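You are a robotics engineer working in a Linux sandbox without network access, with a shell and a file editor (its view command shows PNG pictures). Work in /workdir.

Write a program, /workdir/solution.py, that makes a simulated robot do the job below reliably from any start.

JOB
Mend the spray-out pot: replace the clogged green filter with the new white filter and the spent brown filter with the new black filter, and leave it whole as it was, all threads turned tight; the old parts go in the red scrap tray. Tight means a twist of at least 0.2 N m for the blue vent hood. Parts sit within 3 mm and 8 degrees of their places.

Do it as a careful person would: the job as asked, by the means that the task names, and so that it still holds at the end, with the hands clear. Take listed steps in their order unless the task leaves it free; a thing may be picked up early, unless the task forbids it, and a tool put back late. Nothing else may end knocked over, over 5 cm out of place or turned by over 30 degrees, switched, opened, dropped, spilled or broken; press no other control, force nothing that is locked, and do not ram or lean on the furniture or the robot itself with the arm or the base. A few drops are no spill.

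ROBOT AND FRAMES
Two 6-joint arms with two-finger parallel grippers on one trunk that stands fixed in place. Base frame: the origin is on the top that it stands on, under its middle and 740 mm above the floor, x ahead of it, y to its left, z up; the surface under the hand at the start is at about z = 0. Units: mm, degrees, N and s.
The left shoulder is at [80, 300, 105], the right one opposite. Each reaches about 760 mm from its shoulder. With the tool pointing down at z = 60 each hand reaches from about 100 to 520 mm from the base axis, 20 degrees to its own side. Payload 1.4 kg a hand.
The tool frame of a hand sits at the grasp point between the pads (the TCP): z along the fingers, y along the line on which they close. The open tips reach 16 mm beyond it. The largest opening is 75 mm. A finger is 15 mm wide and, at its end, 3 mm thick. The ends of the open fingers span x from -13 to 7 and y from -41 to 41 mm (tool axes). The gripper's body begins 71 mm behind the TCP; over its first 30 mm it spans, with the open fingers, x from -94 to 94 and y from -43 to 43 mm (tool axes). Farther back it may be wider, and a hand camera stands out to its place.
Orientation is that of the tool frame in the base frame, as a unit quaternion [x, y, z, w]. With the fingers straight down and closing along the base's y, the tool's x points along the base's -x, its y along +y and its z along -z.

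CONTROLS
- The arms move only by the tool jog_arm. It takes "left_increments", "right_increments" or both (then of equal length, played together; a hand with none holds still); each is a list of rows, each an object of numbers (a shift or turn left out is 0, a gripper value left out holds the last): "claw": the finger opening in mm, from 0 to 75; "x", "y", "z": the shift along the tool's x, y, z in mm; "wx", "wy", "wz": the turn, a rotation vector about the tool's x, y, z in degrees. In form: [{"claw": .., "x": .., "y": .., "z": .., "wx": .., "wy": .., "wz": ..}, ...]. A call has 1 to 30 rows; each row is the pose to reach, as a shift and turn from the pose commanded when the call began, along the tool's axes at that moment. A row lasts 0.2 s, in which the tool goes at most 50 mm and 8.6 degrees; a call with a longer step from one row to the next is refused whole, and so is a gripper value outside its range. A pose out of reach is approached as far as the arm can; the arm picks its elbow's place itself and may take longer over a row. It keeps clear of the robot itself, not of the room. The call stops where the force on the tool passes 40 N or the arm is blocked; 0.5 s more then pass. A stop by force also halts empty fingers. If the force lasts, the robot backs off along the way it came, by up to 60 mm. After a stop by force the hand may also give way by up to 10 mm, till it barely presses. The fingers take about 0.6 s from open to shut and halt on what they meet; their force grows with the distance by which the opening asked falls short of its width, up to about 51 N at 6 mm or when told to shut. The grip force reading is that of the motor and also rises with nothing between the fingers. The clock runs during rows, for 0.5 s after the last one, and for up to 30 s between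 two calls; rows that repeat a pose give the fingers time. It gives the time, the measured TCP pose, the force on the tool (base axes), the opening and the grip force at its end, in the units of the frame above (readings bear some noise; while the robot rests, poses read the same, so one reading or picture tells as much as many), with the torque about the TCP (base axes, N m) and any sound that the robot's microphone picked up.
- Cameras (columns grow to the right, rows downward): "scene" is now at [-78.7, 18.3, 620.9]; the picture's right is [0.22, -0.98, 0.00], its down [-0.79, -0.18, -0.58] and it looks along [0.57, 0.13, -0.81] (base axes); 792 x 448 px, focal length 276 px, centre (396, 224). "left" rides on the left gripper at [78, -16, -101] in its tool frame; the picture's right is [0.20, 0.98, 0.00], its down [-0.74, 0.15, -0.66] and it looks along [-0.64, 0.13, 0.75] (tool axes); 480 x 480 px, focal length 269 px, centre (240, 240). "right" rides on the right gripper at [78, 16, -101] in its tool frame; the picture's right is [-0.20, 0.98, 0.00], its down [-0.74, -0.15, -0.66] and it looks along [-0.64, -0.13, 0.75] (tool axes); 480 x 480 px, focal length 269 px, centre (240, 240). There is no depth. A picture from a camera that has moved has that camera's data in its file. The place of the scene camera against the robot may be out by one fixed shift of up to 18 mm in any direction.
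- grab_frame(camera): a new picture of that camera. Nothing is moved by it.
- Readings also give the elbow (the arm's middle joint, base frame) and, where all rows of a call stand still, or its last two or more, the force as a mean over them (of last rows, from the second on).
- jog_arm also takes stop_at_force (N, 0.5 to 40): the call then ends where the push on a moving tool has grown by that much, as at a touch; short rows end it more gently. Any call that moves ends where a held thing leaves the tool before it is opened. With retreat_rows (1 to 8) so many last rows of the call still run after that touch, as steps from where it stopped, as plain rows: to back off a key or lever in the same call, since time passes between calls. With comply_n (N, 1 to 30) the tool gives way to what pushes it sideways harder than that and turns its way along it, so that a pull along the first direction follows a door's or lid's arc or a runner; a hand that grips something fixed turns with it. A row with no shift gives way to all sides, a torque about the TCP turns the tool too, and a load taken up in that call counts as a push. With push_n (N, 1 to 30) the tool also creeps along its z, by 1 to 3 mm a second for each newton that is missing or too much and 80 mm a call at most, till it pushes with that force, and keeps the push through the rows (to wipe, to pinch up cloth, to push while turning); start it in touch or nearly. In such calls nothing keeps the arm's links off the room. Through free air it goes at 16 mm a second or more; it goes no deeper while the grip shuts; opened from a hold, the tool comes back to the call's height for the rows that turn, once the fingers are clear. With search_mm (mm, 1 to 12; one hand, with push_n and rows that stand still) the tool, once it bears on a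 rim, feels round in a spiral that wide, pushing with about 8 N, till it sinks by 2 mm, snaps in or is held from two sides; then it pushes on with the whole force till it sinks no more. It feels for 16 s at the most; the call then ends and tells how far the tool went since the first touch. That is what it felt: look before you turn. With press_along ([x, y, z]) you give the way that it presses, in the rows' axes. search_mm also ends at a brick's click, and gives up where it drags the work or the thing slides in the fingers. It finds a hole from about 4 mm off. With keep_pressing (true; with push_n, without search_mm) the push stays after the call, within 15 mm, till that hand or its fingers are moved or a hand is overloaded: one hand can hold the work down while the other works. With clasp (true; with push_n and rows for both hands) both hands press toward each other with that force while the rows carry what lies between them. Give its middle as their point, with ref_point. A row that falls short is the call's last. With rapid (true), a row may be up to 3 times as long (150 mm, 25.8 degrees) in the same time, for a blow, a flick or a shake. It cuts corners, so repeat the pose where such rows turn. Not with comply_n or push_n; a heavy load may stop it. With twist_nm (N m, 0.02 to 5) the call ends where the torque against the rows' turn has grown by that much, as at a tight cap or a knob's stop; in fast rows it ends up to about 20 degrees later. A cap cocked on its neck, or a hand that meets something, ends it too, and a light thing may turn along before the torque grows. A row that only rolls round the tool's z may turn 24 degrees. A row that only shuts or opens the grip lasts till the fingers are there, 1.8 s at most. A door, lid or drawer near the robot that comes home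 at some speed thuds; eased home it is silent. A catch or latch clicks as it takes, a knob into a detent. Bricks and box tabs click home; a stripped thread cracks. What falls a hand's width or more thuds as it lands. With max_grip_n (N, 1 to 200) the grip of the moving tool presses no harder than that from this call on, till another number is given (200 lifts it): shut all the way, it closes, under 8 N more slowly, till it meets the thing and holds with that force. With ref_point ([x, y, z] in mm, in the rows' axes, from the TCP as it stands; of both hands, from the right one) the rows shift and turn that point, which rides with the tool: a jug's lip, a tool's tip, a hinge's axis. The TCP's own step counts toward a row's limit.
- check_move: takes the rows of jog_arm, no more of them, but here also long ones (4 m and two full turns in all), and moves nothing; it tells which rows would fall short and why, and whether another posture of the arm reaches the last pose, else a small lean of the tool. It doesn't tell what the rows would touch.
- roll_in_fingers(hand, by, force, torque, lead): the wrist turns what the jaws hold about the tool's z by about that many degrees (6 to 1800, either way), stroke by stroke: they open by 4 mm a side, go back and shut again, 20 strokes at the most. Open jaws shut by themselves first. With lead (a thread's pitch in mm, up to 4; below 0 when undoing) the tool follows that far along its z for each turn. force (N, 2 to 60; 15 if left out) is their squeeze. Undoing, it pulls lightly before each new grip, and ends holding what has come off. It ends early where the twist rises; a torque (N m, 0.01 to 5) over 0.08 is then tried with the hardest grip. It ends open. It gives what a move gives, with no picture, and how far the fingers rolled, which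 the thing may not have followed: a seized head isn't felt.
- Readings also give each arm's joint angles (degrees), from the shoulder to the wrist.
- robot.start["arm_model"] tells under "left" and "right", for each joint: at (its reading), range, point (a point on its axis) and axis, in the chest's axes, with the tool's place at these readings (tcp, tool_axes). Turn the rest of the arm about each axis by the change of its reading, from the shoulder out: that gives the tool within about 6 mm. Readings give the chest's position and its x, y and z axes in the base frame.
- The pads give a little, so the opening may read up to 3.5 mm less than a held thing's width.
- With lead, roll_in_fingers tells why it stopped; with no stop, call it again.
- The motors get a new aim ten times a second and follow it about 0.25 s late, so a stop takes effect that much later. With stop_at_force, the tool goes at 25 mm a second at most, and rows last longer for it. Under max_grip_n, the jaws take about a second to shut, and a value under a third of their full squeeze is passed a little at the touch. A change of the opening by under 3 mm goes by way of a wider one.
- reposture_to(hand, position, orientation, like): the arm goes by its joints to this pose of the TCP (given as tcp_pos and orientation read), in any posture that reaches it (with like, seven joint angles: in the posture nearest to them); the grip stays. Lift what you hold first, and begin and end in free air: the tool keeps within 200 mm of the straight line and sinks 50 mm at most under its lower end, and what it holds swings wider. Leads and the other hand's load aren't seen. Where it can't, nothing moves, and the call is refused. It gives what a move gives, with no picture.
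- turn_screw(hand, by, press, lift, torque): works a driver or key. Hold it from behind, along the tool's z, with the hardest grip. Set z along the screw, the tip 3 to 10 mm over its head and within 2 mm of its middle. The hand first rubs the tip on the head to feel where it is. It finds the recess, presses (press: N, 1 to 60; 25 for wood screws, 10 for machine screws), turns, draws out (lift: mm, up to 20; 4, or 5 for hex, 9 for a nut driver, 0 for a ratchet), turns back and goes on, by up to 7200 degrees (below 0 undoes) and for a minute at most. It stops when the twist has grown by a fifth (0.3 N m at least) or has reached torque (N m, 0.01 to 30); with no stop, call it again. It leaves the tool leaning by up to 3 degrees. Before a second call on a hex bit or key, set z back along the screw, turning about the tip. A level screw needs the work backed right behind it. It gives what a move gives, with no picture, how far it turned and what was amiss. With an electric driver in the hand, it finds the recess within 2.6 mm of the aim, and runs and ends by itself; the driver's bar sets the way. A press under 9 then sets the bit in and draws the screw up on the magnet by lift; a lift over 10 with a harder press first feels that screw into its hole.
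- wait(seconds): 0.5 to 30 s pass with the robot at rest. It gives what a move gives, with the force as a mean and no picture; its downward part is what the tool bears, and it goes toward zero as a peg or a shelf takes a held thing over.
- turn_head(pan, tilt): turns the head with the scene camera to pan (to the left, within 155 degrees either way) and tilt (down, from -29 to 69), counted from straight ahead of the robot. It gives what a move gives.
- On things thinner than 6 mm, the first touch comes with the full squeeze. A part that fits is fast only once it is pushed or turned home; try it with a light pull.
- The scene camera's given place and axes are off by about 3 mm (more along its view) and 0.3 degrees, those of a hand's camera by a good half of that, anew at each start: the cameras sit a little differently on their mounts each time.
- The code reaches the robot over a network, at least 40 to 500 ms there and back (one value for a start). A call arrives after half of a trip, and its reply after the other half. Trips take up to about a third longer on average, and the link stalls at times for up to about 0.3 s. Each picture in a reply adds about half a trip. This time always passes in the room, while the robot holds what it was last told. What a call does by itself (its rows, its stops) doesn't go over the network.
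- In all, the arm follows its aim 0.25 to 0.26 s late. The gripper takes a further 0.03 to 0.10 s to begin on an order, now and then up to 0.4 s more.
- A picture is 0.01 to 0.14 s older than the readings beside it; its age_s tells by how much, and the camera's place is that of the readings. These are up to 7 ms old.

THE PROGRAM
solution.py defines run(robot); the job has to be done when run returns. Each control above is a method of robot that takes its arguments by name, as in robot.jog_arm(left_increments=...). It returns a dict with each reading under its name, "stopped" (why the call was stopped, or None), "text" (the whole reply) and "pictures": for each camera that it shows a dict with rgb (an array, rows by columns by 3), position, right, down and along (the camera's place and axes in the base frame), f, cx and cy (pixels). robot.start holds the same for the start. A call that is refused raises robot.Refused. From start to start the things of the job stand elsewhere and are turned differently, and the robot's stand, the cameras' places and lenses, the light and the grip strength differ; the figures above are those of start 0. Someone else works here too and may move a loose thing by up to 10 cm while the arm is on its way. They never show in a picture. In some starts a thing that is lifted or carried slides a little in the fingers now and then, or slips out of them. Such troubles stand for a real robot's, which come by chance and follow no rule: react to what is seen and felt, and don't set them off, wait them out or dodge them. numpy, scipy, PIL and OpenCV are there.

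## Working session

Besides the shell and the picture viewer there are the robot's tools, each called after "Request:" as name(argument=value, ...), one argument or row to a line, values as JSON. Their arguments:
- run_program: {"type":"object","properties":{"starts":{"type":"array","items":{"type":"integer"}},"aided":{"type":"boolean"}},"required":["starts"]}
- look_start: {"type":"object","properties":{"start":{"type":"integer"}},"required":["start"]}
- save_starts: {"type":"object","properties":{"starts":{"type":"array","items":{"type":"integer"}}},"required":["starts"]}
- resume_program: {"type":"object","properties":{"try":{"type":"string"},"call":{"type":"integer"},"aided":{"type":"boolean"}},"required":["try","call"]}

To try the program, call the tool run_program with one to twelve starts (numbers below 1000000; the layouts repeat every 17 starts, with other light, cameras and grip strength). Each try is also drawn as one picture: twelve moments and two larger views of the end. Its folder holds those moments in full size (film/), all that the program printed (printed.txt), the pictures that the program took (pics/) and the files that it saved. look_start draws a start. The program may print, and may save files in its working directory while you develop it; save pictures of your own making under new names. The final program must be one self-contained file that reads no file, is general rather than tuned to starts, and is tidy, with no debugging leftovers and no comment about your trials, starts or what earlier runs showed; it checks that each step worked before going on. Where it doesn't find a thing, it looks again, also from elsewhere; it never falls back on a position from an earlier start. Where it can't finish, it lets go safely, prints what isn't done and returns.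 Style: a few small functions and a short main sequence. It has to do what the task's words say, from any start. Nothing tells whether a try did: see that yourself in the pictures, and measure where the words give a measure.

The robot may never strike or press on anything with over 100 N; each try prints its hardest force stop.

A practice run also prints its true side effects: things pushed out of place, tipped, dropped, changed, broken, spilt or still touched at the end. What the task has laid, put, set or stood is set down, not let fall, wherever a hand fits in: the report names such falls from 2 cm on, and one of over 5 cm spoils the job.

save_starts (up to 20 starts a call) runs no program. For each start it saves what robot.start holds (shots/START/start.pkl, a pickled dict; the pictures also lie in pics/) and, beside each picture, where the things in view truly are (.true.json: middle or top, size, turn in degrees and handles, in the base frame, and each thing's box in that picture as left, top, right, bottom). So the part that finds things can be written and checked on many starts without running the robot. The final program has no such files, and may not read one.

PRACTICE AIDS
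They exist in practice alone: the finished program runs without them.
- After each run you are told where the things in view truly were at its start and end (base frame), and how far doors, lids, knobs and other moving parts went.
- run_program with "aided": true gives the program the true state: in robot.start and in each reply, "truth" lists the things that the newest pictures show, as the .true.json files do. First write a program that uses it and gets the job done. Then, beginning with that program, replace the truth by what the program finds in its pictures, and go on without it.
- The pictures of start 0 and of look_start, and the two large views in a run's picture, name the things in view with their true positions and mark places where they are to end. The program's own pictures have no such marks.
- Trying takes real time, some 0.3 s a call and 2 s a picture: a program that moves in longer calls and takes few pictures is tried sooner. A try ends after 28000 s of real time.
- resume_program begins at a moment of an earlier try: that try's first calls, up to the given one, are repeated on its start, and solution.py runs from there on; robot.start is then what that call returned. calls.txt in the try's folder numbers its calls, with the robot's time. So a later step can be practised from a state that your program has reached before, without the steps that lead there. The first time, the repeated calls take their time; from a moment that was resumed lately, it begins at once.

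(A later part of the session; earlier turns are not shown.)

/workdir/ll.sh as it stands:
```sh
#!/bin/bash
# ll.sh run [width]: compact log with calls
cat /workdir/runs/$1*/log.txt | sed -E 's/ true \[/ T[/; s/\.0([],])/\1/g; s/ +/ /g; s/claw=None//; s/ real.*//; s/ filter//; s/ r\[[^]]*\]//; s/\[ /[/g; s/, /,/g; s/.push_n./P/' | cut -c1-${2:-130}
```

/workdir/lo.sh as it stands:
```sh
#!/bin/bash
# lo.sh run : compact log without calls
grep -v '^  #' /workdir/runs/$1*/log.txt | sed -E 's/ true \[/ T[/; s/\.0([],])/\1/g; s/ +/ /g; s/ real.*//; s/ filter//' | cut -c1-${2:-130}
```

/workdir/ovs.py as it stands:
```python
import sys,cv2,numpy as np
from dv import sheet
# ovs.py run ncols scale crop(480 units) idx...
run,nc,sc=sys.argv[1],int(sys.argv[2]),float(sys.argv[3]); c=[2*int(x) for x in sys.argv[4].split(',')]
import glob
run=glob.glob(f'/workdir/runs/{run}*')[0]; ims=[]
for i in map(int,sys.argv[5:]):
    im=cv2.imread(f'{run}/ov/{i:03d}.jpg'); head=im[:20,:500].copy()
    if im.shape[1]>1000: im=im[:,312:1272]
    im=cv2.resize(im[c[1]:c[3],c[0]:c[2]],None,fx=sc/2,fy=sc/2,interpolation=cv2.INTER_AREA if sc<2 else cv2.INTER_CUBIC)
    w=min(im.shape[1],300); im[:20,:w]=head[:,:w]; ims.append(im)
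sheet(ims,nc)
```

Request:
run_program(
  starts=[104,2018,100,200,203,214,209,208,210,215,218,205],
  aided=true,
)

```text
start 104: the program ran to its end; ended at 539 s after 306 calls; force stops 0; side effects: none; picture: runs/021_start104/film.png
truly, at the start (base frame, mm): spray-out pot middle [146.0, 151.0, 71.0], turned -165.0 degrees; white filter middle [372.0, 370.0, 8.0], turned 135.0 degrees; black filter middle [259.0, 294.0, 17.0], turned 165.0 degrees; blue vent hood middle [110.0, 141.0, 121.0], turned -165.0 degrees; scrap tray top [169.0, -66.0, 4.0], turned -58.0 degrees; red bead middle [268.0, -308.0, 7.0], turned -89.0 degrees; filter board middle [204.0, 353.0, 7.0], turned -87.0 degrees; spray-out pot leaflet middle [476.0, 54.0, 133.0], turned -100.0 degrees; red scrap tray middle [169.0, -66.0, 11.0], turned -58.0 degrees
truly, at the end (base frame, mm): spray-out pot middle [145.0, 149.0, 71.0], turned -164.0 degrees; blue vent hood middle [109.0, 138.0, 121.0], turned -50.0 degrees; clogged green filter middle [148.0, -31.0, 12.0], turned -131.0 degrees; spent brown filter middle [192.0, -95.0, 12.0], turned -154.0 degrees; scrap tray top [169.0, -66.0, 4.0], turned -58.0 degrees; red bead middle [268.0, -308.0, 7.0], turned -89.0 degrees; filter board middle [204.0, 353.0, 7.0], turned -87.0 degrees; red scrap tray middle [169.0, -66.0, 11.0], turned -58.0 degrees; spray-out pot leaflet middle [476.0, 54.0, 133.0], turned -100.0 degrees
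The pot is mended.

start 2018: the program ran to its end; ended at 581 s after 295 calls; force stops 0; side effects: none; picture: runs/021_start2018/film.png
truly, at the start (base frame, mm): spray-out pot middle [204.0, -68.0, 71.0], turned -55.0 degrees; white filter middle [308.0, 275.0, 17.0], turned -164.0 degrees; black filter middle [121.0, 116.0, 8.0], turned 126.0 degrees; blue vent hood middle [225.0, -99.0, 121.0], turned -55.0 degrees; scrap tray top [266.0, -290.0, 4.0], turned -99.0 degrees; red scrap tray middle [266.0, -290.0, 11.0], turned -99.0 degrees; filter board middle [310.0, 193.0, 7.0], turned -84.0 degrees; spray-out pot leaflet middle [509.0, -86.0, 133.0], turned -94.0 degrees
truly, at the end (base frame, mm): spray-out pot middle [204.0, -68.0, 71.0], turned -56.0 degrees; white filter middle [225.0, -99.0, 114.0], turned 116.0 degrees; blue vent hood middle [225.0, -99.0, 121.0], turned 75.0 degrees; clogged green filter middle [263.0, -332.0, 12.0], turned -164.0 degrees; spent brown filter middle [272.0, -253.0, 12.0], turned -71.0 degrees; scrap tray top [267.0, -290.0, 4.0], turned -99.0 degrees; red scrap tray middle [267.0, -290.0, 11.0], turned -99.0 degrees; filter board middle [310.0, 193.0, 7.0], turned -84.0 degrees; red bead middle [318.0, -508.0, 7.0], turned -89.0 degrees; spray-out pot leaflet middle [509.0, -86.0, 133.0], turned -94.0 degrees; brass key peg middle [-42.0, -168.0, 11.0], turned -89.0 degrees
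The pot is mended.

start 100: the program ran to its end; ended at 711 s after 322 calls; force stops 0; side effects: none; picture: runs/021_start100/film.png
truly, at the start (base frame, mm): spray-out pot middle [212.0, -39.0, 71.0], turned -109.0 degrees; white filter middle [219.0, 109.0, 8.0], turned 73.0 degrees; black filter middle [382.0, 216.0, 8.0], turned -149.0 degrees; blue vent hood middle [200.0, -74.0, 121.0], turned -109.0 degrees; scrap tray top [243.0, -289.0, 4.0], turned -65.0 degrees; filter board middle [249.0, 262.0, 7.0], turned -95.0 degrees; red scrap tray middle [243.0, -289.0, 11.0], turned -65.0 degrees; red bead middle [318.0, -458.0, 7.0], turned -89.0 degrees; spray-out pot leaflet middle [527.0, -48.0, 133.0], turned -90.0 degrees
truly, at the end (base frame, mm): spray-out pot middle [212.0, -39.0, 71.0], turned -109.0 degrees; blue vent hood middle [200.0, -75.0, 121.0], turned 48.0 degrees; clogged green filter middle [230.0, -256.0, 12.0], turned 178.0 degrees; spent brown filter middle [261.0, -326.0, 12.0], turned 176.0 degrees; scrap tray top [243.0, -289.0, 4.0], turned -65.0 degrees; red scrap tray middle [243.0, -289.0, 11.0], turned -65.0 degrees; filter board middle [249.0, 262.0, 7.0], turned -95.0 degrees; red bead middle [318.0, -458.0, 7.0], turned -89.0 degrees; spray-out pot leaflet middle [527.0, -48.0, 133.0], turned -90.0 degrees; brass key peg middle [-42.0, -118.0, 11.0], turned -89.0 degrees
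the white filter is not where it was
the white filter is not where it was
The pot is mended.

start 200: the program ran to its end; ended at 589 s after 330 calls; force stops 0; side effects: none; picture: runs/021_start200/film.png
truly, at the start (base frame, mm): spray-out pot middle [201.0, -30.0, 71.0], turned -37.0 degrees; white filter middle [403.0, 388.0, 8.0], turned 49.0 degrees; black filter middle [153.0, 256.0, 8.0], turned -154.0 degrees; blue vent hood middle [231.0, -53.0, 121.0], turned -37.0 degrees; scrap tray top [280.0, -252.0, 4.0], turned -98.0 degrees; filter board middle [267.0, 227.0, 7.0], turned -97.0 degrees; red scrap tray middle [280.0, -252.0, 11.0], turned -98.0 degrees; spray-out pot leaflet middle [508.0, 93.0, 133.0], turned -80.0 degrees
truly, at the end (base frame, mm): spray-out pot middle [202.0, -30.0, 71.0], turned -37.0 degrees; blue vent hood middle [231.0, -53.0, 121.0], turned 104.0 degrees; clogged green filter middle [275.0, -289.0, 12.0], turned -30.0 degrees; spent brown filter middle [285.0, -215.0, 12.0], turned -56.0 degrees; scrap tray top [280.0, -252.0, 4.0], turned -98.0 degrees; red scrap tray middle [280.0, -252.0, 11.0], turned -98.0 degrees; filter board middle [267.0, 227.0, 7.0], turned -97.0 degrees; red bead middle [318.0, -458.0, 7.0], turned -89.0 degrees; spray-out pot leaflet middle [508.0, 93.0, 133.0], turned -80.0 degrees; brass key peg middle [-42.0, -118.0, 11.0], turned -89.0 degrees
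the green filter slipped out of the fingers
there is no room for a hand with the black filter
The pot is mended.

start 203: the program ran to its end; ended at 616 s after 436 calls; force stops 0; side effects: none; picture: runs/021_start203/film.png
truly, at the start (base frame, mm): spray-out pot middle [248.0, -90.0, 71.0], turned -68.0 degrees; white filter middle [168.0, 70.0, 17.0], turned 128.0 degrees; black filter middle [127.0, 208.0, 13.0], turned -162.0 degrees; blue vent hood middle [262.0, -125.0, 121.0], turned -68.0 degrees; scrap tray top [413.0, -321.0, 4.0], turned -81.0 degrees; red scrap tray middle [413.0, -321.0, 11.0], turned -81.0 degrees; red bead middle [619.0, -382.0, 7.0], turned -44.0 degrees; spray-out pot leaflet middle [438.0, 77.0, 133.0], turned -39.0 degrees; filter board middle [103.0, 110.0, 7.0], turned -48.0 degrees
truly, at the end (base frame, mm): spray-out pot middle [248.0, -90.0, 71.0], turned -67.0 degrees; white filter middle [262.0, -124.0, 114.0], turned 110.0 degrees; black filter middle [263.0, -125.0, 130.0], turned 72.0 degrees; blue vent hood middle [263.0, -124.0, 121.0], turned 63.0 degrees; clogged green filter middle [406.0, -284.0, 12.0], turned -154.0 degrees; spent brown filter middle [419.0, -358.0, 12.0], turned -148.0 degrees; scrap tray top [413.0, -321.0, 4.0], turned -81.0 degrees; red scrap tray middle [413.0, -321.0, 11.0], turned -81.0 degrees; brass key peg middle [124.0, -396.0, 11.0], turned -44.0 degrees; spray-out pot leaflet middle [444.0, 76.0, 133.0], turned -39.0 degrees; filter board middle [103.0, 110.0, 7.0], turned -48.0 degrees; red bead middle [619.0, -382.0, 7.0], turned -44.0 degrees
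there is no room for a hand with the black filter
The pot is mended.

start 214: the program ran to its end; ended at 600 s after 300 calls; force stops 0; side effects: none; picture: runs/021_start214/film.png
truly, at the start (base frame, mm): spray-out pot middle [323.0, -2.0, 71.0], turned -97.0 degrees; white filter middle [180.0, 211.0, 8.0], turned -132.0 degrees; black filter middle [364.0, 150.0, 15.0], turned 94.0 degrees; blue vent hood middle [318.0, -39.0, 121.0], turned -97.0 degrees; scrap tray top [311.0, -246.0, 4.0], turned -68.0 degrees; filter board middle [310.0, 239.0, 7.0], turned -94.0 degrees; red scrap tray middle [311.0, -246.0, 11.0], turned -68.0 degrees; red bead middle [318.0, -458.0, 7.0], turned -89.0 degrees; spray-out pot leaflet middle [530.0, -30.0, 133.0], turned -93.0 degrees
truly, at the end (base frame, mm): spray-out pot middle [323.0, -2.0, 71.0], turned -98.0 degrees; white filter middle [319.0, -39.0, 114.0], turned 149.0 degrees; black filter middle [319.0, -39.0, 130.0], turned 67.0 degrees; blue vent hood middle [318.0, -39.0, 121.0], turned -14.0 degrees; clogged green filter middle [295.0, -214.0, 12.0], turned -170.0 degrees; spent brown filter middle [328.0, -289.0, 12.0], turned -170.0 degrees; scrap tray top [311.0, -247.0, 4.0], turned -68.0 degrees; red scrap tray middle [311.0, -247.0, 11.0], turned -68.0 degrees; filter board middle [310.0, 239.0, 7.0], turned -94.0 degrees; red bead middle [318.0, -458.0, 7.0], turned -89.0 degrees; spray-out pot leaflet middle [530.0, -30.0, 133.0], turned -93.0 degrees; brass key peg middle [-42.0, -118.0, 11.0], turned -89.0 degrees
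The pot is mended.

start 209: the program ran to its end; ended at 534 s after 302 calls; force stops 0; side effects: none; picture: runs/021_start209/film.png
truly, at the start (base frame, mm): spray-out pot middle [368.0, -50.0, 71.0], turned -86.0 degrees; white filter middle [180.0, 22.0, 8.0], turned 131.0 degrees; black filter middle [382.0, 321.0, 8.0], turned 94.0 degrees; blue vent hood middle [371.0, -87.0, 121.0], turned -86.0 degrees; scrap tray top [249.0, -275.0, 4.0], turned -84.0 degrees; red scrap tray middle [249.0, -275.0, 11.0], turned -84.0 degrees; filter board middle [215.0, 265.0, 7.0], turned -78.0 degrees; spray-out pot leaflet middle [574.0, 14.0, 133.0], turned -88.0 degrees
truly, at the end (base frame, mm): spray-out pot middle [368.0, -50.0, 71.0], turned -86.0 degrees; white filter middle [372.0, -88.0, 114.0], turned 95.0 degrees; black filter middle [371.0, -88.0, 130.0], turned 40.0 degrees; blue vent hood middle [371.0, -87.0, 121.0], turned 40.0 degrees; clogged green filter middle [245.0, -238.0, 12.0], turned -73.0 degrees; spent brown filter middle [250.0, -320.0, 12.0], turned -155.0 degrees; scrap tray top [249.0, -275.0, 4.0], turned -84.0 degrees; red scrap tray middle [249.0, -275.0, 11.0], turned -84.0 degrees; filter board middle [215.0, 265.0, 7.0], turned -78.0 degrees; red bead middle [318.0, -458.0, 7.0], turned -89.0 degrees; brass key peg middle [-42.0, -118.0, 11.0], turned -89.0 degrees; spray-out pot leaflet middle [574.0, 14.0, 133.0], turned -88.0 degrees
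The pot is mended.

start 208: the program ran to its end; ended at 577 s after 315 calls; force stops 0; side effects: none; picture: runs/021_start208/film.png
truly, at the start (base frame, mm): spray-out pot middle [338.0, -11.0, 71.0], turned -93.0 degrees; white filter middle [220.0, -6.0, 8.0], turned 33.0 degrees; black filter middle [272.0, 343.0, 8.0], turned 1.0 degrees; blue vent hood middle [337.0, -48.0, 121.0], turned -93.0 degrees; scrap tray top [289.0, -247.0, 4.0], turned -86.0 degrees; red scrap tray middle [289.0, -247.0, 11.0], turned -86.0 degrees; filter board middle [301.0, 190.0, 7.0], turned -91.0 degrees; spray-out pot leaflet middle [582.0, -57.0, 133.0], turned -89.0 degrees
truly, at the end (base frame, mm): spray-out pot middle [339.0, -11.0, 71.0], turned -93.0 degrees; blue vent hood middle [336.0, -48.0, 121.0], turned 80.0 degrees; clogged green filter middle [284.0, -209.0, 12.0], turned -90.0 degrees; spent brown filter middle [292.0, -289.0, 12.0], turned 179.0 degrees; scrap tray top [289.0, -247.0, 4.0], turned -86.0 degrees; red scrap tray middle [289.0, -247.0, 11.0], turned -86.0 degrees; filter board middle [301.0, 190.0, 7.0], turned -91.0 degrees; red bead middle [318.0, -508.0, 7.0], turned -89.0 degrees; brass key peg middle [-42.0, -168.0, 11.0], turned -89.0 degrees; spray-out pot leaflet middle [582.0, -57.0, 133.0], turned -89.0 degrees
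the black filter is not where it was
The pot is mended.

start 210: the program ran to its end; ended at 548 s after 297 calls; force stops 0; side effects: none; picture: runs/021_start210/film.png
truly, at the start (base frame, mm): spray-out pot middle [202.0, -85.0, 71.0], turned -80.0 degrees; white filter middle [199.0, 104.0, 13.0], turned -82.0 degrees; black filter middle [340.0, 14.0, 8.0], turned 60.0 degrees; blue vent hood middle [208.0, -122.0, 121.0], turned -80.0 degrees; scrap tray top [266.0, -305.0, 4.0], turned -60.0 degrees; red scrap tray middle [266.0, -305.0, 11.0], turned -60.0 degrees; filter board middle [233.0, 200.0, 7.0], turned -102.0 degrees; spray-out pot leaflet middle [521.0, -38.0, 133.0], turned -86.0 degrees
truly, at the end (base frame, mm): spray-out pot middle [202.0, -86.0, 71.0], turned -82.0 degrees; blue vent hood middle [207.0, -122.0, 121.0], turned 40.0 degrees; clogged green filter middle [245.0, -273.0, 12.0], turned -154.0 degrees; spent brown filter middle [288.0, -339.0, 12.0], turned -139.0 degrees; scrap tray top [266.0, -305.0, 4.0], turned -60.0 degrees; red scrap tray middle [266.0, -305.0, 11.0], turned -60.0 degrees; filter board middle [233.0, 200.0, 7.0], turned -102.0 degrees; spray-out pot leaflet middle [521.0, -38.0, 133.0], turned -86.0 degrees; brass key peg middle [-92.0, -168.0, 11.0], turned -89.0 degrees
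The pot is mended.

start 215: the program ran to its end; ended at 542 s after 305 calls; force stops 0; side effects: none; picture: runs/021_start215/film.png
truly, at the start (base frame, mm): spray-out pot middle [190.0, -16.0, 71.0], turned -143.0 degrees; white filter middle [354.0, 174.0, 8.0], turned -3.0 degrees; black filter middle [164.0, 228.0, 17.0], turned 156.0 degrees; blue vent hood middle [160.0, -39.0, 121.0], turned -143.0 degrees; scrap tray top [226.0, -259.0, 4.0], turned -78.0 degrees; spray-out pot leaflet middle [498.0, -149.0, 133.0], turned -95.0 degrees; red scrap tray middle [226.0, -259.0, 11.0], turned -78.0 degrees; filter board middle [214.0, 195.0, 7.0], turned -93.0 degrees
truly, at the end (base frame, mm): spray-out pot middle [190.0, -16.0, 71.0], turned -143.0 degrees; blue vent hood middle [160.0, -38.0, 121.0], turned 1.0 degrees; clogged green filter middle [220.0, -222.0, 12.0], turned -137.0 degrees; spent brown filter middle [232.0, -299.0, 12.0], turned 123.0 degrees; scrap tray top [226.0, -259.0, 4.0], turned -78.0 degrees; red scrap tray middle [226.0, -259.0, 11.0], turned -78.0 degrees; filter board middle [214.0, 195.0, 7.0], turned -93.0 degrees; red bead middle [268.0, -508.0, 7.0], turned -89.0 degrees; spray-out pot leaflet middle [498.0, -149.0, 133.0], turned -95.0 degrees; brass key peg middle [-92.0, -168.0, 11.0], turned -89.0 degrees
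The pot is mended.

start 218: the program ran to its end; ended at 548 s after 300 calls; force stops 0; side effects: none; picture: runs/021_start218/film.png
truly, at the start (base frame, mm): spray-out pot middle [312.0, 43.0, 71.0], turned -53.0 degrees; white filter middle [409.0, 372.0, 8.0], turned -150.0 degrees; blue vent hood middle [334.0, 13.0, 121.0], turned -53.0 degrees; scrap tray top [226.0, -200.0, 4.0], turned -105.0 degrees; red bead middle [318.0, -408.0, 7.0], turned -89.0 degrees; filter board middle [219.0, 274.0, 7.0], turned -102.0 degrees; red scrap tray middle [226.0, -200.0, 11.0], turned -105.0 degrees; spray-out pot leaflet middle [559.0, 71.0, 133.0], turned -90.0 degrees
truly, at the end (base frame, mm): spray-out pot middle [312.0, 43.0, 71.0], turned -53.0 degrees; blue vent hood middle [334.0, 13.0, 121.0], turned 68.0 degrees; clogged green filter middle [216.0, -239.0, 12.0], turned -31.0 degrees; spent brown filter middle [238.0, -163.0, 12.0], turned -68.0 degrees; scrap tray top [227.0, -200.0, 4.0], turned -105.0 degrees; filter board middle [219.0, 274.0, 7.0], turned -102.0 degrees; red scrap tray middle [227.0, -200.0, 11.0], turned -105.0 degrees; red bead middle [318.0, -408.0, 7.0], turned -89.0 degrees; spray-out pot leaflet middle [559.0, 71.0, 133.0], turned -90.0 degrees; brass key peg middle [-42.0, -68.0, 11.0], turned -89.0 degrees
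The pot is mended.

start 205: the program ran to its end; ended at 541 s after 296 calls; force stops 0; side effects: none; picture: runs/021_start205/film.png
truly, at the start (base frame, mm): spray-out pot middle [317.0, 22.0, 71.0], turned -51.0 degrees; white filter middle [408.0, 273.0, 8.0], turned 105.0 degrees; black filter middle [368.0, 372.0, 8.0], turned 111.0 degrees; blue vent hood middle [341.0, -6.0, 121.0], turned -51.0 degrees; scrap tray top [286.0, -233.0, 4.0], turned -107.0 degrees; red scrap tray middle [286.0, -233.0, 11.0], turned -107.0 degrees; filter board middle [282.0, 234.0, 7.0], turned -90.0 degrees; spray-out pot leaflet middle [548.0, 23.0, 133.0], turned -90.0 degrees
truly, at the end (base frame, mm): spray-out pot middle [318.0, 22.0, 71.0], turned -50.0 degrees; white filter middle [342.0, -6.0, 114.0], turned 88.0 degrees; black filter middle [341.0, -7.0, 130.0], turned 52.0 degrees; blue vent hood middle [342.0, -6.0, 121.0], turned 140.0 degrees; clogged green filter middle [277.0, -269.0, 12.0], turned -71.0 degrees; spent brown filter middle [302.0, -196.0, 12.0], turned -63.0 degrees; scrap tray top [286.0, -233.0, 4.0], turned -107.0 degrees; filter board middle [282.0, 234.0, 7.0], turned -90.0 degrees; red scrap tray middle [286.0, -233.0, 11.0], turned -107.0 degrees; red bead middle [318.0, -458.0, 7.0], turned -89.0 degrees; spray-out pot leaflet middle [548.0, 23.0, 133.0], turned -90.0 degrees; brass key peg middle [-42.0, -118.0, 11.0], turned -89.0 degrees
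The pot is mended.
```

```bash
cd /workdir && ./ll.sh 021_start100 150 | awk '/== bring \[.white/{f=1} /== put_down \[.pot/{if(f)exit} f' | grep -v "check" | head -60; echo; ./ll.sh 021_start208 150 | grep -B14 -A8 '!!! the black'
```

```text
== bring ['white','pot'] #141
== pick_up ['white'] #141
 #142 t343 r n5  p[269.2 -300.3 210.1] e[-0.8 -0.3 0.1] F[-1.2,0.7,-3.1] T[-0.01,-0.04,-0.04] g54.8 
 #144 t347 l n11 claw=64 p[219.8 113.7 80.1] e[-0.4 2.8 -0.2] F[-0.1,-0.5,2] T[0.07,0.03,0.04] g64.1 
 approach left lean 32 heading -65 rel -15 to [222.7 105.9 -0.5]
 v35 #145 white m=0.72 [153.7 120.9 2.7] t[-3.9 -2.1] h0 T[151,130,8] yaw 77.0 tilt 0 tones [27. 0. 4.] rim 2
 #146 t355 l n11  p[274.4 296.4 208.3] e[4.4 -3.6 -1.7] F[-2.4,-1,-2.9] T[-0.01,-0.07,0.03] g64.1 
 #148 t360 r n21 claw=64 p[147.7 123.5 86.6] e[-3.8 2.8 2. ] F[-1.2,-5.8,-1.8] T[0.05,-0.02,0.05] g63.8 
 approach right lean 16 heading 47 rel -30 to [153.7 120.9 2.7]
 v36 #149 white m=0.52 [159.9 126.8 2.1] t[-0.5 -1.4] h0 T[151,130,8] yaw 77.0 tilt 0 tones [-20. 3. 1.] rim -43
 #151 t365 r n4  p[158.3 122.8 41.3] e[0.8 -2.8 -0.7] F[-0.1,2.7,0] T[-0.04,0.02,-0.02] g63.8 
 v37 #152 white m=0.40 [159.1 126.9 3.2] t[1.5 0.5] h0 T[151,130,8] yaw 77.0 tilt 0 tones [-104. 3. 1.] rim -117
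 #153 t367 r n2  p[158.3 125. 23.3] e[0.5 0.2 0.2] F[1.7,5.8,-0.1] T[-0.04,0.04,0.04] g63.8 
 v38 #154 NO white m=0.28 None T[151,130,8] yaw 77.0 tilt 0
!!! the white is not where it was
== free_hands [] #154
 #155 t369 r n2 claw=75 p[158. 124.7 22.8] e[-0.3 -0.3 -0.5] F[1.3,4.9,-0.7] T[0,-0.01,0] g74.8 
 #156 t372 r n8  p[158.7 125.6 82.7] e[0.7 0.9 -1.3] F[-0.2,-1.9,-1.9] T[0.07,0,0.02] g74.8 
== bring ['white','pot'] #156
== pick_up ['white'] #156
 #157 t377 r n20  p[271.2 -301.4 211.1] e[1.2 -1.4 1.1] F[0.9,0.6,2.3] T[-0.02,-0.05,-0.04] g74.8 
 #159 t381 l n9 claw=64 p[154.6 124.5 85.4] e[-1.6 -1.9 0.4] F[1.2,0.8,1.2] T[0.03,0.06,-0.02] g64.1 
 approach left lean 20 heading -0 rel 60 to [159.1 126.9 3.2]
 v39 #160 white m=0.55 [141.6 119.1 5.1] t[-1.7 0.8] h0 T[151,130,8] yaw 77.0 tilt 0 tones [-27. 3. 1.] rim -54
 #162 t385 l n4  p[140.1 126.1 44.5] e[1. 5.8 -0.4] F[0.6,-1.6,0.6] T[0,-0.02,-0.03] g64.1 
 v40 #163 white m=0.30 [140.1 118.2 6.6] t[1.2 1.7] h0 T[151,130,8] yaw 77.0 tilt 0 tones [-82. 6. -3.] rim -74
 #164 t387 l n1  p[138.4 115.1 45.2] e[0.1 -2.3 -1.2] F[-0.3,2.3,-2] T[0,-0.01,-0.03] g64.1 
 v41 #165 NO white m=0.28 None T[151,130,8] yaw 77.0 tilt 0
!!! the white is not where it was
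== free_hands [] #165
 #166 t389 l n2 claw=75 p[137.9 114.6 45.2] e[-0.5 -0.5 -0. ] F[1.1,-1.3,-0.4] T[-0.02,-0.02,-0.03] g75.1 
 #167 t392 l n6  p[139.4 114.2 85.1] e[1.5 -0.4 -1.8] F[0.5,0.2,-2.3] T[-0.01,0,0.01] g75.1 
== bring ['white','pot'] #167
== pick_up ['white'] #167
 #169 t398 l n25 claw=64 p[144.5 119.4 91. ] e[0.1 -1.4 3.3] F[0.3,-1.5,1.3] T[0.04,0,0.03] g64.1 
 approach left lean 28 heading -141 rel -75 to [140.1 118.2 6.6]
 v42 #170 white m=0.60 [147.9 109.1 5.1] t[-1.9 -1.1] h0 T[151,130,8] yaw 77.0 tilt 0 tones [18. 4. 1.] rim 1
 #172 t403 l n4  p[150.9 116.7 42.9] e[0. 3.3 -1.4] F[0.4,-3,1.1] T[0.05,0.03,0.07] g64.1 
 v43 #173 white m=0.59 [148.4 112.8 6.4] t[-3.9 -2.1] h0 T[151,130,8] yaw 77.0 tilt 0 tones [-31. 11. -14.] rim -8
 #174 t405 l n2  p[151.5 117.6 24.4] e[0.1 0.5 -1.1] F[1.3,-2.3,0.5] T[0.05,-0.01,0.04] g64.1 
 v44 #175 white m=0.57 [147.6 113.9 6.5] t[-3.9 -1.7] h0 T[151,130,8] yaw 77.0 tilt 0 tones [-97. 15. -18.] rim -64
 #176 t409 l n2 claw=0 {'max_grip_n': 15} p[150.9 116.8 24.6] e[-0.6 -0.8 0.2] F[-1.2,1.2,-0.1] T[-0.03,-0.03,0] g43.5 
 held white at [0. -0. -0.] lean 28.0 side 0.0
 #177 t411 l n8  p[151.2 115.5 85.8] e[0.3 -1.3 -0.5] F[-0.5,-0.6,-1.5] T[-0.04,-0.03,-0.01] g43.5 

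 #167 t319 r n1  p[340.8 -57.1 159.3] e[0.7 -0.5 -0.9] F[3.3,2.4,1.8] T[-0.06,0.02,-0.03] g44.4 
 #168 t324 r n21  {P: 4} p[340.1 -56.7 124.4] e[-0.7 0.4 -34.9] F[3.4,2.1,3.6] T[-0.07,-0.01,-0.05] g44.4 
 #169 t325 r n2 claw=55.0 p[340.7 -56.4 127.1] e[0.6 0.3 -1.3] F[-1.3,-1.4,-2.6] T[0,-0.01,-0.03] g54.6 
 #170 t327 r n8  p[341.5 -56.9 188. ] e[0.8 -0.5 2.8] F[-3.9,-1.9,-4.1] T[0.02,-0.05,0] g54.6 
 v45 #171 white m=0.66 [342.8 -55. 107.2] t[0.3 0.9] h41 T[338,-48,114] yaw 43.0 tilt 0 tones [-50. 2. -2.] rim -79
 v45 #171 pot m=0.63 [343.1 -54.8 106.7] t[-0.3 0.4] h-94 T[338,-11,71] yaw -93.0 tilt 0
== bring ['black','pot'] #171
== pick_up ['black'] #171
 #172 t331 r n9  p[271.9 -298.7 209. ] e[1.9 1.3 -1. ] F[1.5,-0.6,2.3] T[0.02,-0.04,-0.02] g54.6 
 #174 t333 l n5 claw=64 p[273.5 343.1 87.1] e[-2.7 0.2 -0.5] F[2.3,0,2.3] T[-0.02,0.07,-0.04] g64.0 
 approach left lean 24 heading 11 rel 0 to [279.7 343.6 6.1]
 v46 #175 black m=0.66 [270.2 336. -5.5] t[-3. 2.6] h-0 T[272,343,8] yaw 1.0 tilt 0 tones [-116. -1. 8.] rim -12
 #177 t337 l n5  p[268.8 337. 33.4] e[0.7 -0.3 -0.7] F[-2.1,-1.3,-2.1] T[0.06,-0.01,0.02] g64.0 
 v47 #178 NO black m=0.10 None T[294,395,8] yaw -6.0 tilt 0
!!! the black is not where it was
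== free_hands [] #178
 #179 t339 l n2 claw=75 p[269.1 336.2 33.4] e[0.3 -0.8 0. ] F[1.9,0.9,0.5] T[0.04,0.02,-0.04] g74.9 
 #180 t341 l n6  p[270.5 337.2 75.3] e[1.4 1. -0.8] F[-1.5,-1.2,-1.7] T[0.03,-0.01,0.01] g74.9 
== bring ['black','pot'] #180
== pick_up ['black'] #180
 #182 t343 l n3 claw=64 p[267.6 334.3 76.2] e[0.1 -1.1 0. ] F[2.6,-0.6,1.2] T[0.07,0.05,-0.02] g64.0 
 approach left lean 24 heading 25 rel 15 to [270.2 336. -5.5]
 v48 #183 black m=0.74 [289. 389.9 -8.3] t[-3.2 3. ] h0 T[294,395,8] yaw -6.0 tilt 0 tones [-138. 2. 4.] rim -51
```

```bash
cd /workdir && ./ll.sh 021_start200 150 | grep -B5 -A22 '!!! the green'; echo; ./lo.sh 021_start200 120 | grep -v check | grep -B12 -A14 '!!! there'; grep -c "check" runs/021_start20[03]/log.txt;  ./lo.sh 021_start203 120 | grep -v check | grep -B12 -A14 '!!! there'
```

```text
 v32 #128 pot m=0.42 [237.1 -56.6 106. ] t[0.2 0.6] h-37 T[202,-30,71] yaw -37.0 tilt 0
 #129 t253 r n2 claw=0 {'max_grip_n': 15} p[236.7 -60.3 125.7] e[-0.1 1. -0.1] F[0.7,0.8,1.1] T[0,0.01,-0.01] g42.5 
 held green at [0. 0. -0.] lean 20.0 side 0.0
 #130 t256 r n8  p[236.2 -58. 187.5] e[-0.5 2.2 -0.3] F[0.8,-0.6,-0.1] T[-0.01,-0.02,-0.01] g25.4 stopped in row 8 (right hand): the held thing left t
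 STOP None stopped in row 8 (right hand): the held thing left the tool; the commanded pose is now the measured one
!!! the green slipped out of the fingers
== free_hands [] #130
 #131 t258 r n2 claw=75 p[236.3 -58.2 187.5] e[0.1 -0.2 -0. ] F[1.7,-0.6,-0.1] T[-0.02,-0.02,0.03] g74.9 
== bring ['green','scrap tray'] #131
== pick_up ['green'] #132
 #134 t263 r n8 claw=64 p[236.1 -57.3 187.1] e[0.8 0.7 -0.2] F[2.1,2.2,2.3] T[0,-0.01,-0.01] g65.9 
 approach right lean 20 heading 24 rel -30 to [238.4 -57. 105.6]
 v34 #135 pot m=0.53 [239. -58.3 105.8] t[-0.2 -1. ] h-34 T[202,-30,71] yaw -37.0 tilt 0
 slack right [0. 0.1 0.1 -0.2 0.7 -0.5] pot [237.6 -58.3 105.8] t[-0.1 -0.8] h-34
 #137 t268 r n4  p[233.7 -60. 145. ] e[-0.7 -0.6 -0.6] F[1.4,2.9,1.9] T[-0.04,0,-0.02] g64.4 
 v35 #138 pot m=0.47 [237.8 -57.9 106.3] t[-0.2 -0.6] h-35 T[202,-30,71] yaw -37.0 tilt 0
 #139 t269 r n2  p[233.9 -59.9 126.3] e[-0.9 -0.8 0.3] F[1.7,2.5,1.5] T[-0.02,-0.01,-0.02] g64.4 
 v36 #140 pot m=0.42 [237.8 -57.2 105.7] t[-0.3 -0.1] h-35 T[202,-30,71] yaw -37.0 tilt 0
 #141 t272 r n2 claw=0 {'max_grip_n': 15} p[234.6 -58.5 127.1] e[0.7 1.4 0.9] F[0.1,0,-0.2] T[0,0.04,-0.01] g43.3 
 held green at [0. -0. -0.] lean 20.0 side -0.0
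 #142 t274 r n8  p[234.5 -59.4 187.3] e[-0.2 -0.9 -0.3] F[-1.1,-3,-2.2] T[0.02,-0.03,-0.01] g43.3 
== put_down ['scrap tray'] #142
 #144 t277 r n9  p[275.7 -294.4 85.7] e[-1. -1.4 -0. ] F[1.9,0.4,1.7] T[-0.03,0.05,-0.04] g43.3 
 approach right lean 20 heading 47 rel 45 to [278.7 -290.8 4. ]
 v37 #145 held green m=0.63 [276.7 -294.2 64.9] t[-2.2 1.4] h47 T[276,-291,75] yaw -31.0 tilt 1 tones [-167. -5. -102.] rim -114
 held green at [2. -0.6 0.4] lean 22.0 side 0.6
 v37 #145 scrap tray m=-1.00 [277.5 -257.5 0. ] t[0. 0.] h84 T[280,-252,11] yaw -98.0 tilt 0
 #147 t281 r n3  p[272.2 -294. 54.7] e[-0.1 0.3 -0.1] F[0.6,0,0.7] T[-0.02,0.08,0.01] g43.3 

 held white at [ 2. 0.1 -0.2] lean 20.1 side 0.2
 v44 #171 pot m=0.54 [228.4 -52.2 107.2] t[-0.4 -0.1] h-36 T[202, -30, 71] yaw -37.0 tilt 0
 v45 #176 white m=0.53 [228.8 -51. 108.1] t[-0.6 1. ] h-63 T[232, -53, 114] yaw -43.0 tilt 0 tones [-61. 10. -8.] rim -6
 v45 #176 pot m=0.52 [229.2 -52. 106.3] t[0.1 0.3] h-35 T[202, -30, 71] yaw -37.0 tilt 0
== bring ['black', 'pot'] #176
== pick_up ['black'] #176
 approach left lean -16 heading 24 rel 45 to [158.3 261.6 7. ]
 v46 #181 black m=0.46 [143. 259. -4.1] t[ 2.4 -1. ] h-0 T[153, 256, 8] yaw -154.0 tilt 0 tones [-49. -2. 7.] rim 23
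 v47 #184 black m=0.57 [142.6 258.4 -1.5] t[1.4 2.3] h0 T[153, 256, 8] yaw -154.0 tilt 0 tones [-44. -2. 8.] rim 28
 v48 #186 black m=0.58 [142.7 257.9 -1.1] t[1.3 1.5] h0 T[153, 256, 8] yaw -154.0 tilt 0 tones [-81. -3. 8.] rim -2
 held black at [ 0. -0. 0.] lean 16.0 side -0.0
== put_down ['pot'] #188
!!! there is no room for a hand with the black
== free_hands [] #188
== put_down ['free spot'] #189
 approach left lean -16 heading -70 rel -30 to [300. 100. 0.]
 v50 #192 held black m=0.51 [299.4 98.2 63.8] t[-1.1 0.1] h-69 T[304, 95, 73] yaw 113.0 tilt 2 tones [-97. -2. 8.] rim -
 held black at [-1.1 0.1 -0.8] lean 16.4 side 0.4
 v51 #199 black m=0.44 [298.5 104.4 -1. ] t[3.6 2.2] h-70 T[305, 101, 8] yaw 112.0 tilt 0 tones [-106. -0. 6.] rim -33
== bring ['black', 'pot'] #199
== pick_up ['black'] #199
 approach left lean 20 heading -39 rel 0 to [298.5 104.4 -1. ]
 v52 #202 black m=0.63 [301.7 102.3 -4.1] t[0.9 0.6] h-70 T[305, 101, 8] yaw 112.0 tilt 0 tones [-122. 0. 6.] rim -48
 v53 #205 black m=0.73 [300.4 101.9 -3.6] t[0.8 1.2] h-70 T[305, 101, 8] yaw 112.0 tilt 0 tones [-138. 0. 6.] rim -56
 v54 #207 black m=0.79 [299.8 101.8 -3.3] t[1.2 1.2] h-70 T[305, 101, 8] yaw 112.0 tilt 0 tones [-142. 0. 6.] rim -59
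 held black at [-0. 0. -0.] lean 20.0 side 0.0
== put_down ['pot'] #209
runs/021_start200/log.txt:2
runs/021_start203/log.txt:113
 v43 #167 pot m=0.59 [ 253.1 -128.4 106.5] t[-0.1 0.1] h-70 T[248, -90, 71] yaw -67.0 tilt 0
== bring ['black', 'pot'] #167
== pick_up ['black'] #167
 TEXT the left forearm leant on something, up to 8 N
 approach left lean 0 heading 10 rel 60 to [132.2 214.7 1.9]
 v44 #215 black m=0.56 [123.2 204.3 2.1] t[-9.6 10.6] h-1 T[127, 208, 13] yaw -162.0 tilt 14 tones [-78. -4. 10.] rim -2
 approach left lean 12 heading -12 rel 45 to [123.2 204.3 2.1]
 v45 #288 black m=0.56 [126.7 203.1 2. ] t[-9.6 10.8] h-1 T[127, 208, 13] yaw -162.0 tilt 14 tones [-157. 1. 9.] rim -46
 v46 #291 black m=0.60 [126.1 204.5 3.1] t[-10. 10.7] h-1 T[127, 208, 13] yaw -162.0 tilt 14 tones [-136. -4. 15.] rim -
 v47 #293 black m=0.61 [125.4 204.5 3.7] t[-9.8 11.3] h-1 T[127, 208, 13] yaw -162.0 tilt 14 tones [-162. -6. 17.] rim -
 held black at [ 0. -0. 0.] lean 12.0 side -0.0
== put_down ['pot'] #295
!!! there is no room for a hand with the black
== free_hands [] #295
== put_down ['free spot'] #296
 approach left lean 12 heading -99 rel -15 to [100. -80. 0.]
 v49 #299 held black m=0.59 [102.1 -77.3 64.3] t[-0.1 -0.7] h-99 T[98, -72, 69] yaw 111.0 tilt 1 tones [-237. 12. -0.] r
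 held black at [ 0.7 1. -2. ] lean 11.8 side -0.8
 v50 #306 black m=0.54 [ 99.9 -83.8 2. ] t[-0.7 0.8] h-99 T[97, -76, 8] yaw 110.0 tilt 0 tones [-199. 15. -3.] rim -101
== bring ['black', 'pot'] #306
== pick_up ['black'] #306
 approach right lean 16 heading 80 rel 0 to [ 99.9 -83.8 2. ]
 v51 #310 black m=0.67 [ 87.4 -75.8 0.7] t[-0.4 0. ] h-99 T[97, -76, 8] yaw 110.0 tilt 0 tones [-199. 7. -3.] rim -91
 v52 #313 black m=0.72 [ 86.3 -76.2 0.9] t[-0.2 -0. ] h-99 T[97, -76, 8] yaw 110.0 tilt 0 tones [-239. 11. -5.] rim -124
 v53 #315 black m=0.69 [ 85.7 -76.4 1.2] t[-0.2 0.1] h-99 T[97, -76, 8] yaw 110.0 tilt 0 tones [-233. 11. -7.] rim -123
 held black at [ 0. -0. -0.] lean 16.0 side -0.0
== put_down ['pot'] #317
```

```bash
cd /workdir && ./ll.sh 021_start203 150 | awk '/== bring \[.black/{f=1} /== put_down \[.pot/{if(f)exit} f' | grep -v "check" | head -30; grep -l "leant" runs/0{17,19,20,21}*/log.txt; python ovs.py 021_start100 3 2 130,40,390,300 37 38 40 41 44; cp pics/z.png pics/z1.png
```

```text
== bring ['black','pot'] #167
== pick_up ['black'] #167
 #168 t312 r n7  p[270. -299.6 211.9] e[0. 0.4 1.9] F[2.8,0.6,2.7] T[-0.06,-0.02,0] g55.2 
 #214 t330 l n14 claw=64 p[140. 218.3 83.1] e[3.1 0.1 -0. ] F[1.6,1,0.4] T[0.01,-0.04,-0.02] g64.1 
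 TEXT the left forearm leant on something,up to 8 N
 approach left lean 0 heading 10 rel 60 to [132.2 214.7 1.9]
 v44 #215 black m=0.56 [123.2 204.3 2.1] t[-9.6 10.6] h-1 T[127,208,13] yaw -162.0 tilt 14 tones [-78. -4. 10.] rim -2
 #216 t337 l n16  p[270.8 300.1 208.8] e[0.8 0.1 -1.2] F[-1.9,0.4,-4.2] T[0.03,-0.04,-0.05] g64.1 
 #287 t364 l n12 claw=64 p[124.3 208.9 85.4] e[-1.3 1. 1.7] F[1.6,0.2,1.3] T[0.07,-0.01,-0.05] g64.1 
 approach left lean 12 heading -12 rel 45 to [123.2 204.3 2.1]
 v45 #288 black m=0.56 [126.7 203.1 2. ] t[-9.6 10.8] h-1 T[127,208,13] yaw -162.0 tilt 14 tones [-157. 1. 9.] rim -46
 #290 t368 l n4  p[132.3 209.5 41. ] e[-0.7 -0.5 0.1] F[-1.2,-0.4,1.6] T[0.05,0.05,0.05] g64.1 
 v46 #291 black m=0.60 [126.1 204.5 3.1] t[-10. 10.7] h-1 T[127,208,13] yaw -162.0 tilt 14 tones [-136. -4. 15.] rim -72
 #292 t370 l n2  p[128.5 208.9 22.5] e[-0.1 0.7 -0.1] F[-0.8,0.3,2.9] T[0.11,-0.01,0] g64.1 
 v47 #293 black m=0.61 [125.4 204.5 3.7] t[-9.8 11.3] h-1 T[127,208,13] yaw -162.0 tilt 14 tones [-162. -6. 17.] rim -98
 #294 t372 l n2 claw=0 {'max_grip_n': 15} p[128.3 208.6 22.1] e[-0.2 -0.3 -0.4] F[0,-0.5,-0.1] T[0,0.01,0.02] g41.8 
 held black at [0. -0. 0.] lean 12.0 side -0.0
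 #295 t375 l n8  p[128.8 207.7 83.1] e[0.5 -0.9 -0.5] F[0.1,1.1,-1.5] T[-0.01,-0.06,-0.03] g41.8 
runs/017_start16/log.txt
runs/020_start101/log.txt
runs/021_start203/log.txt
```

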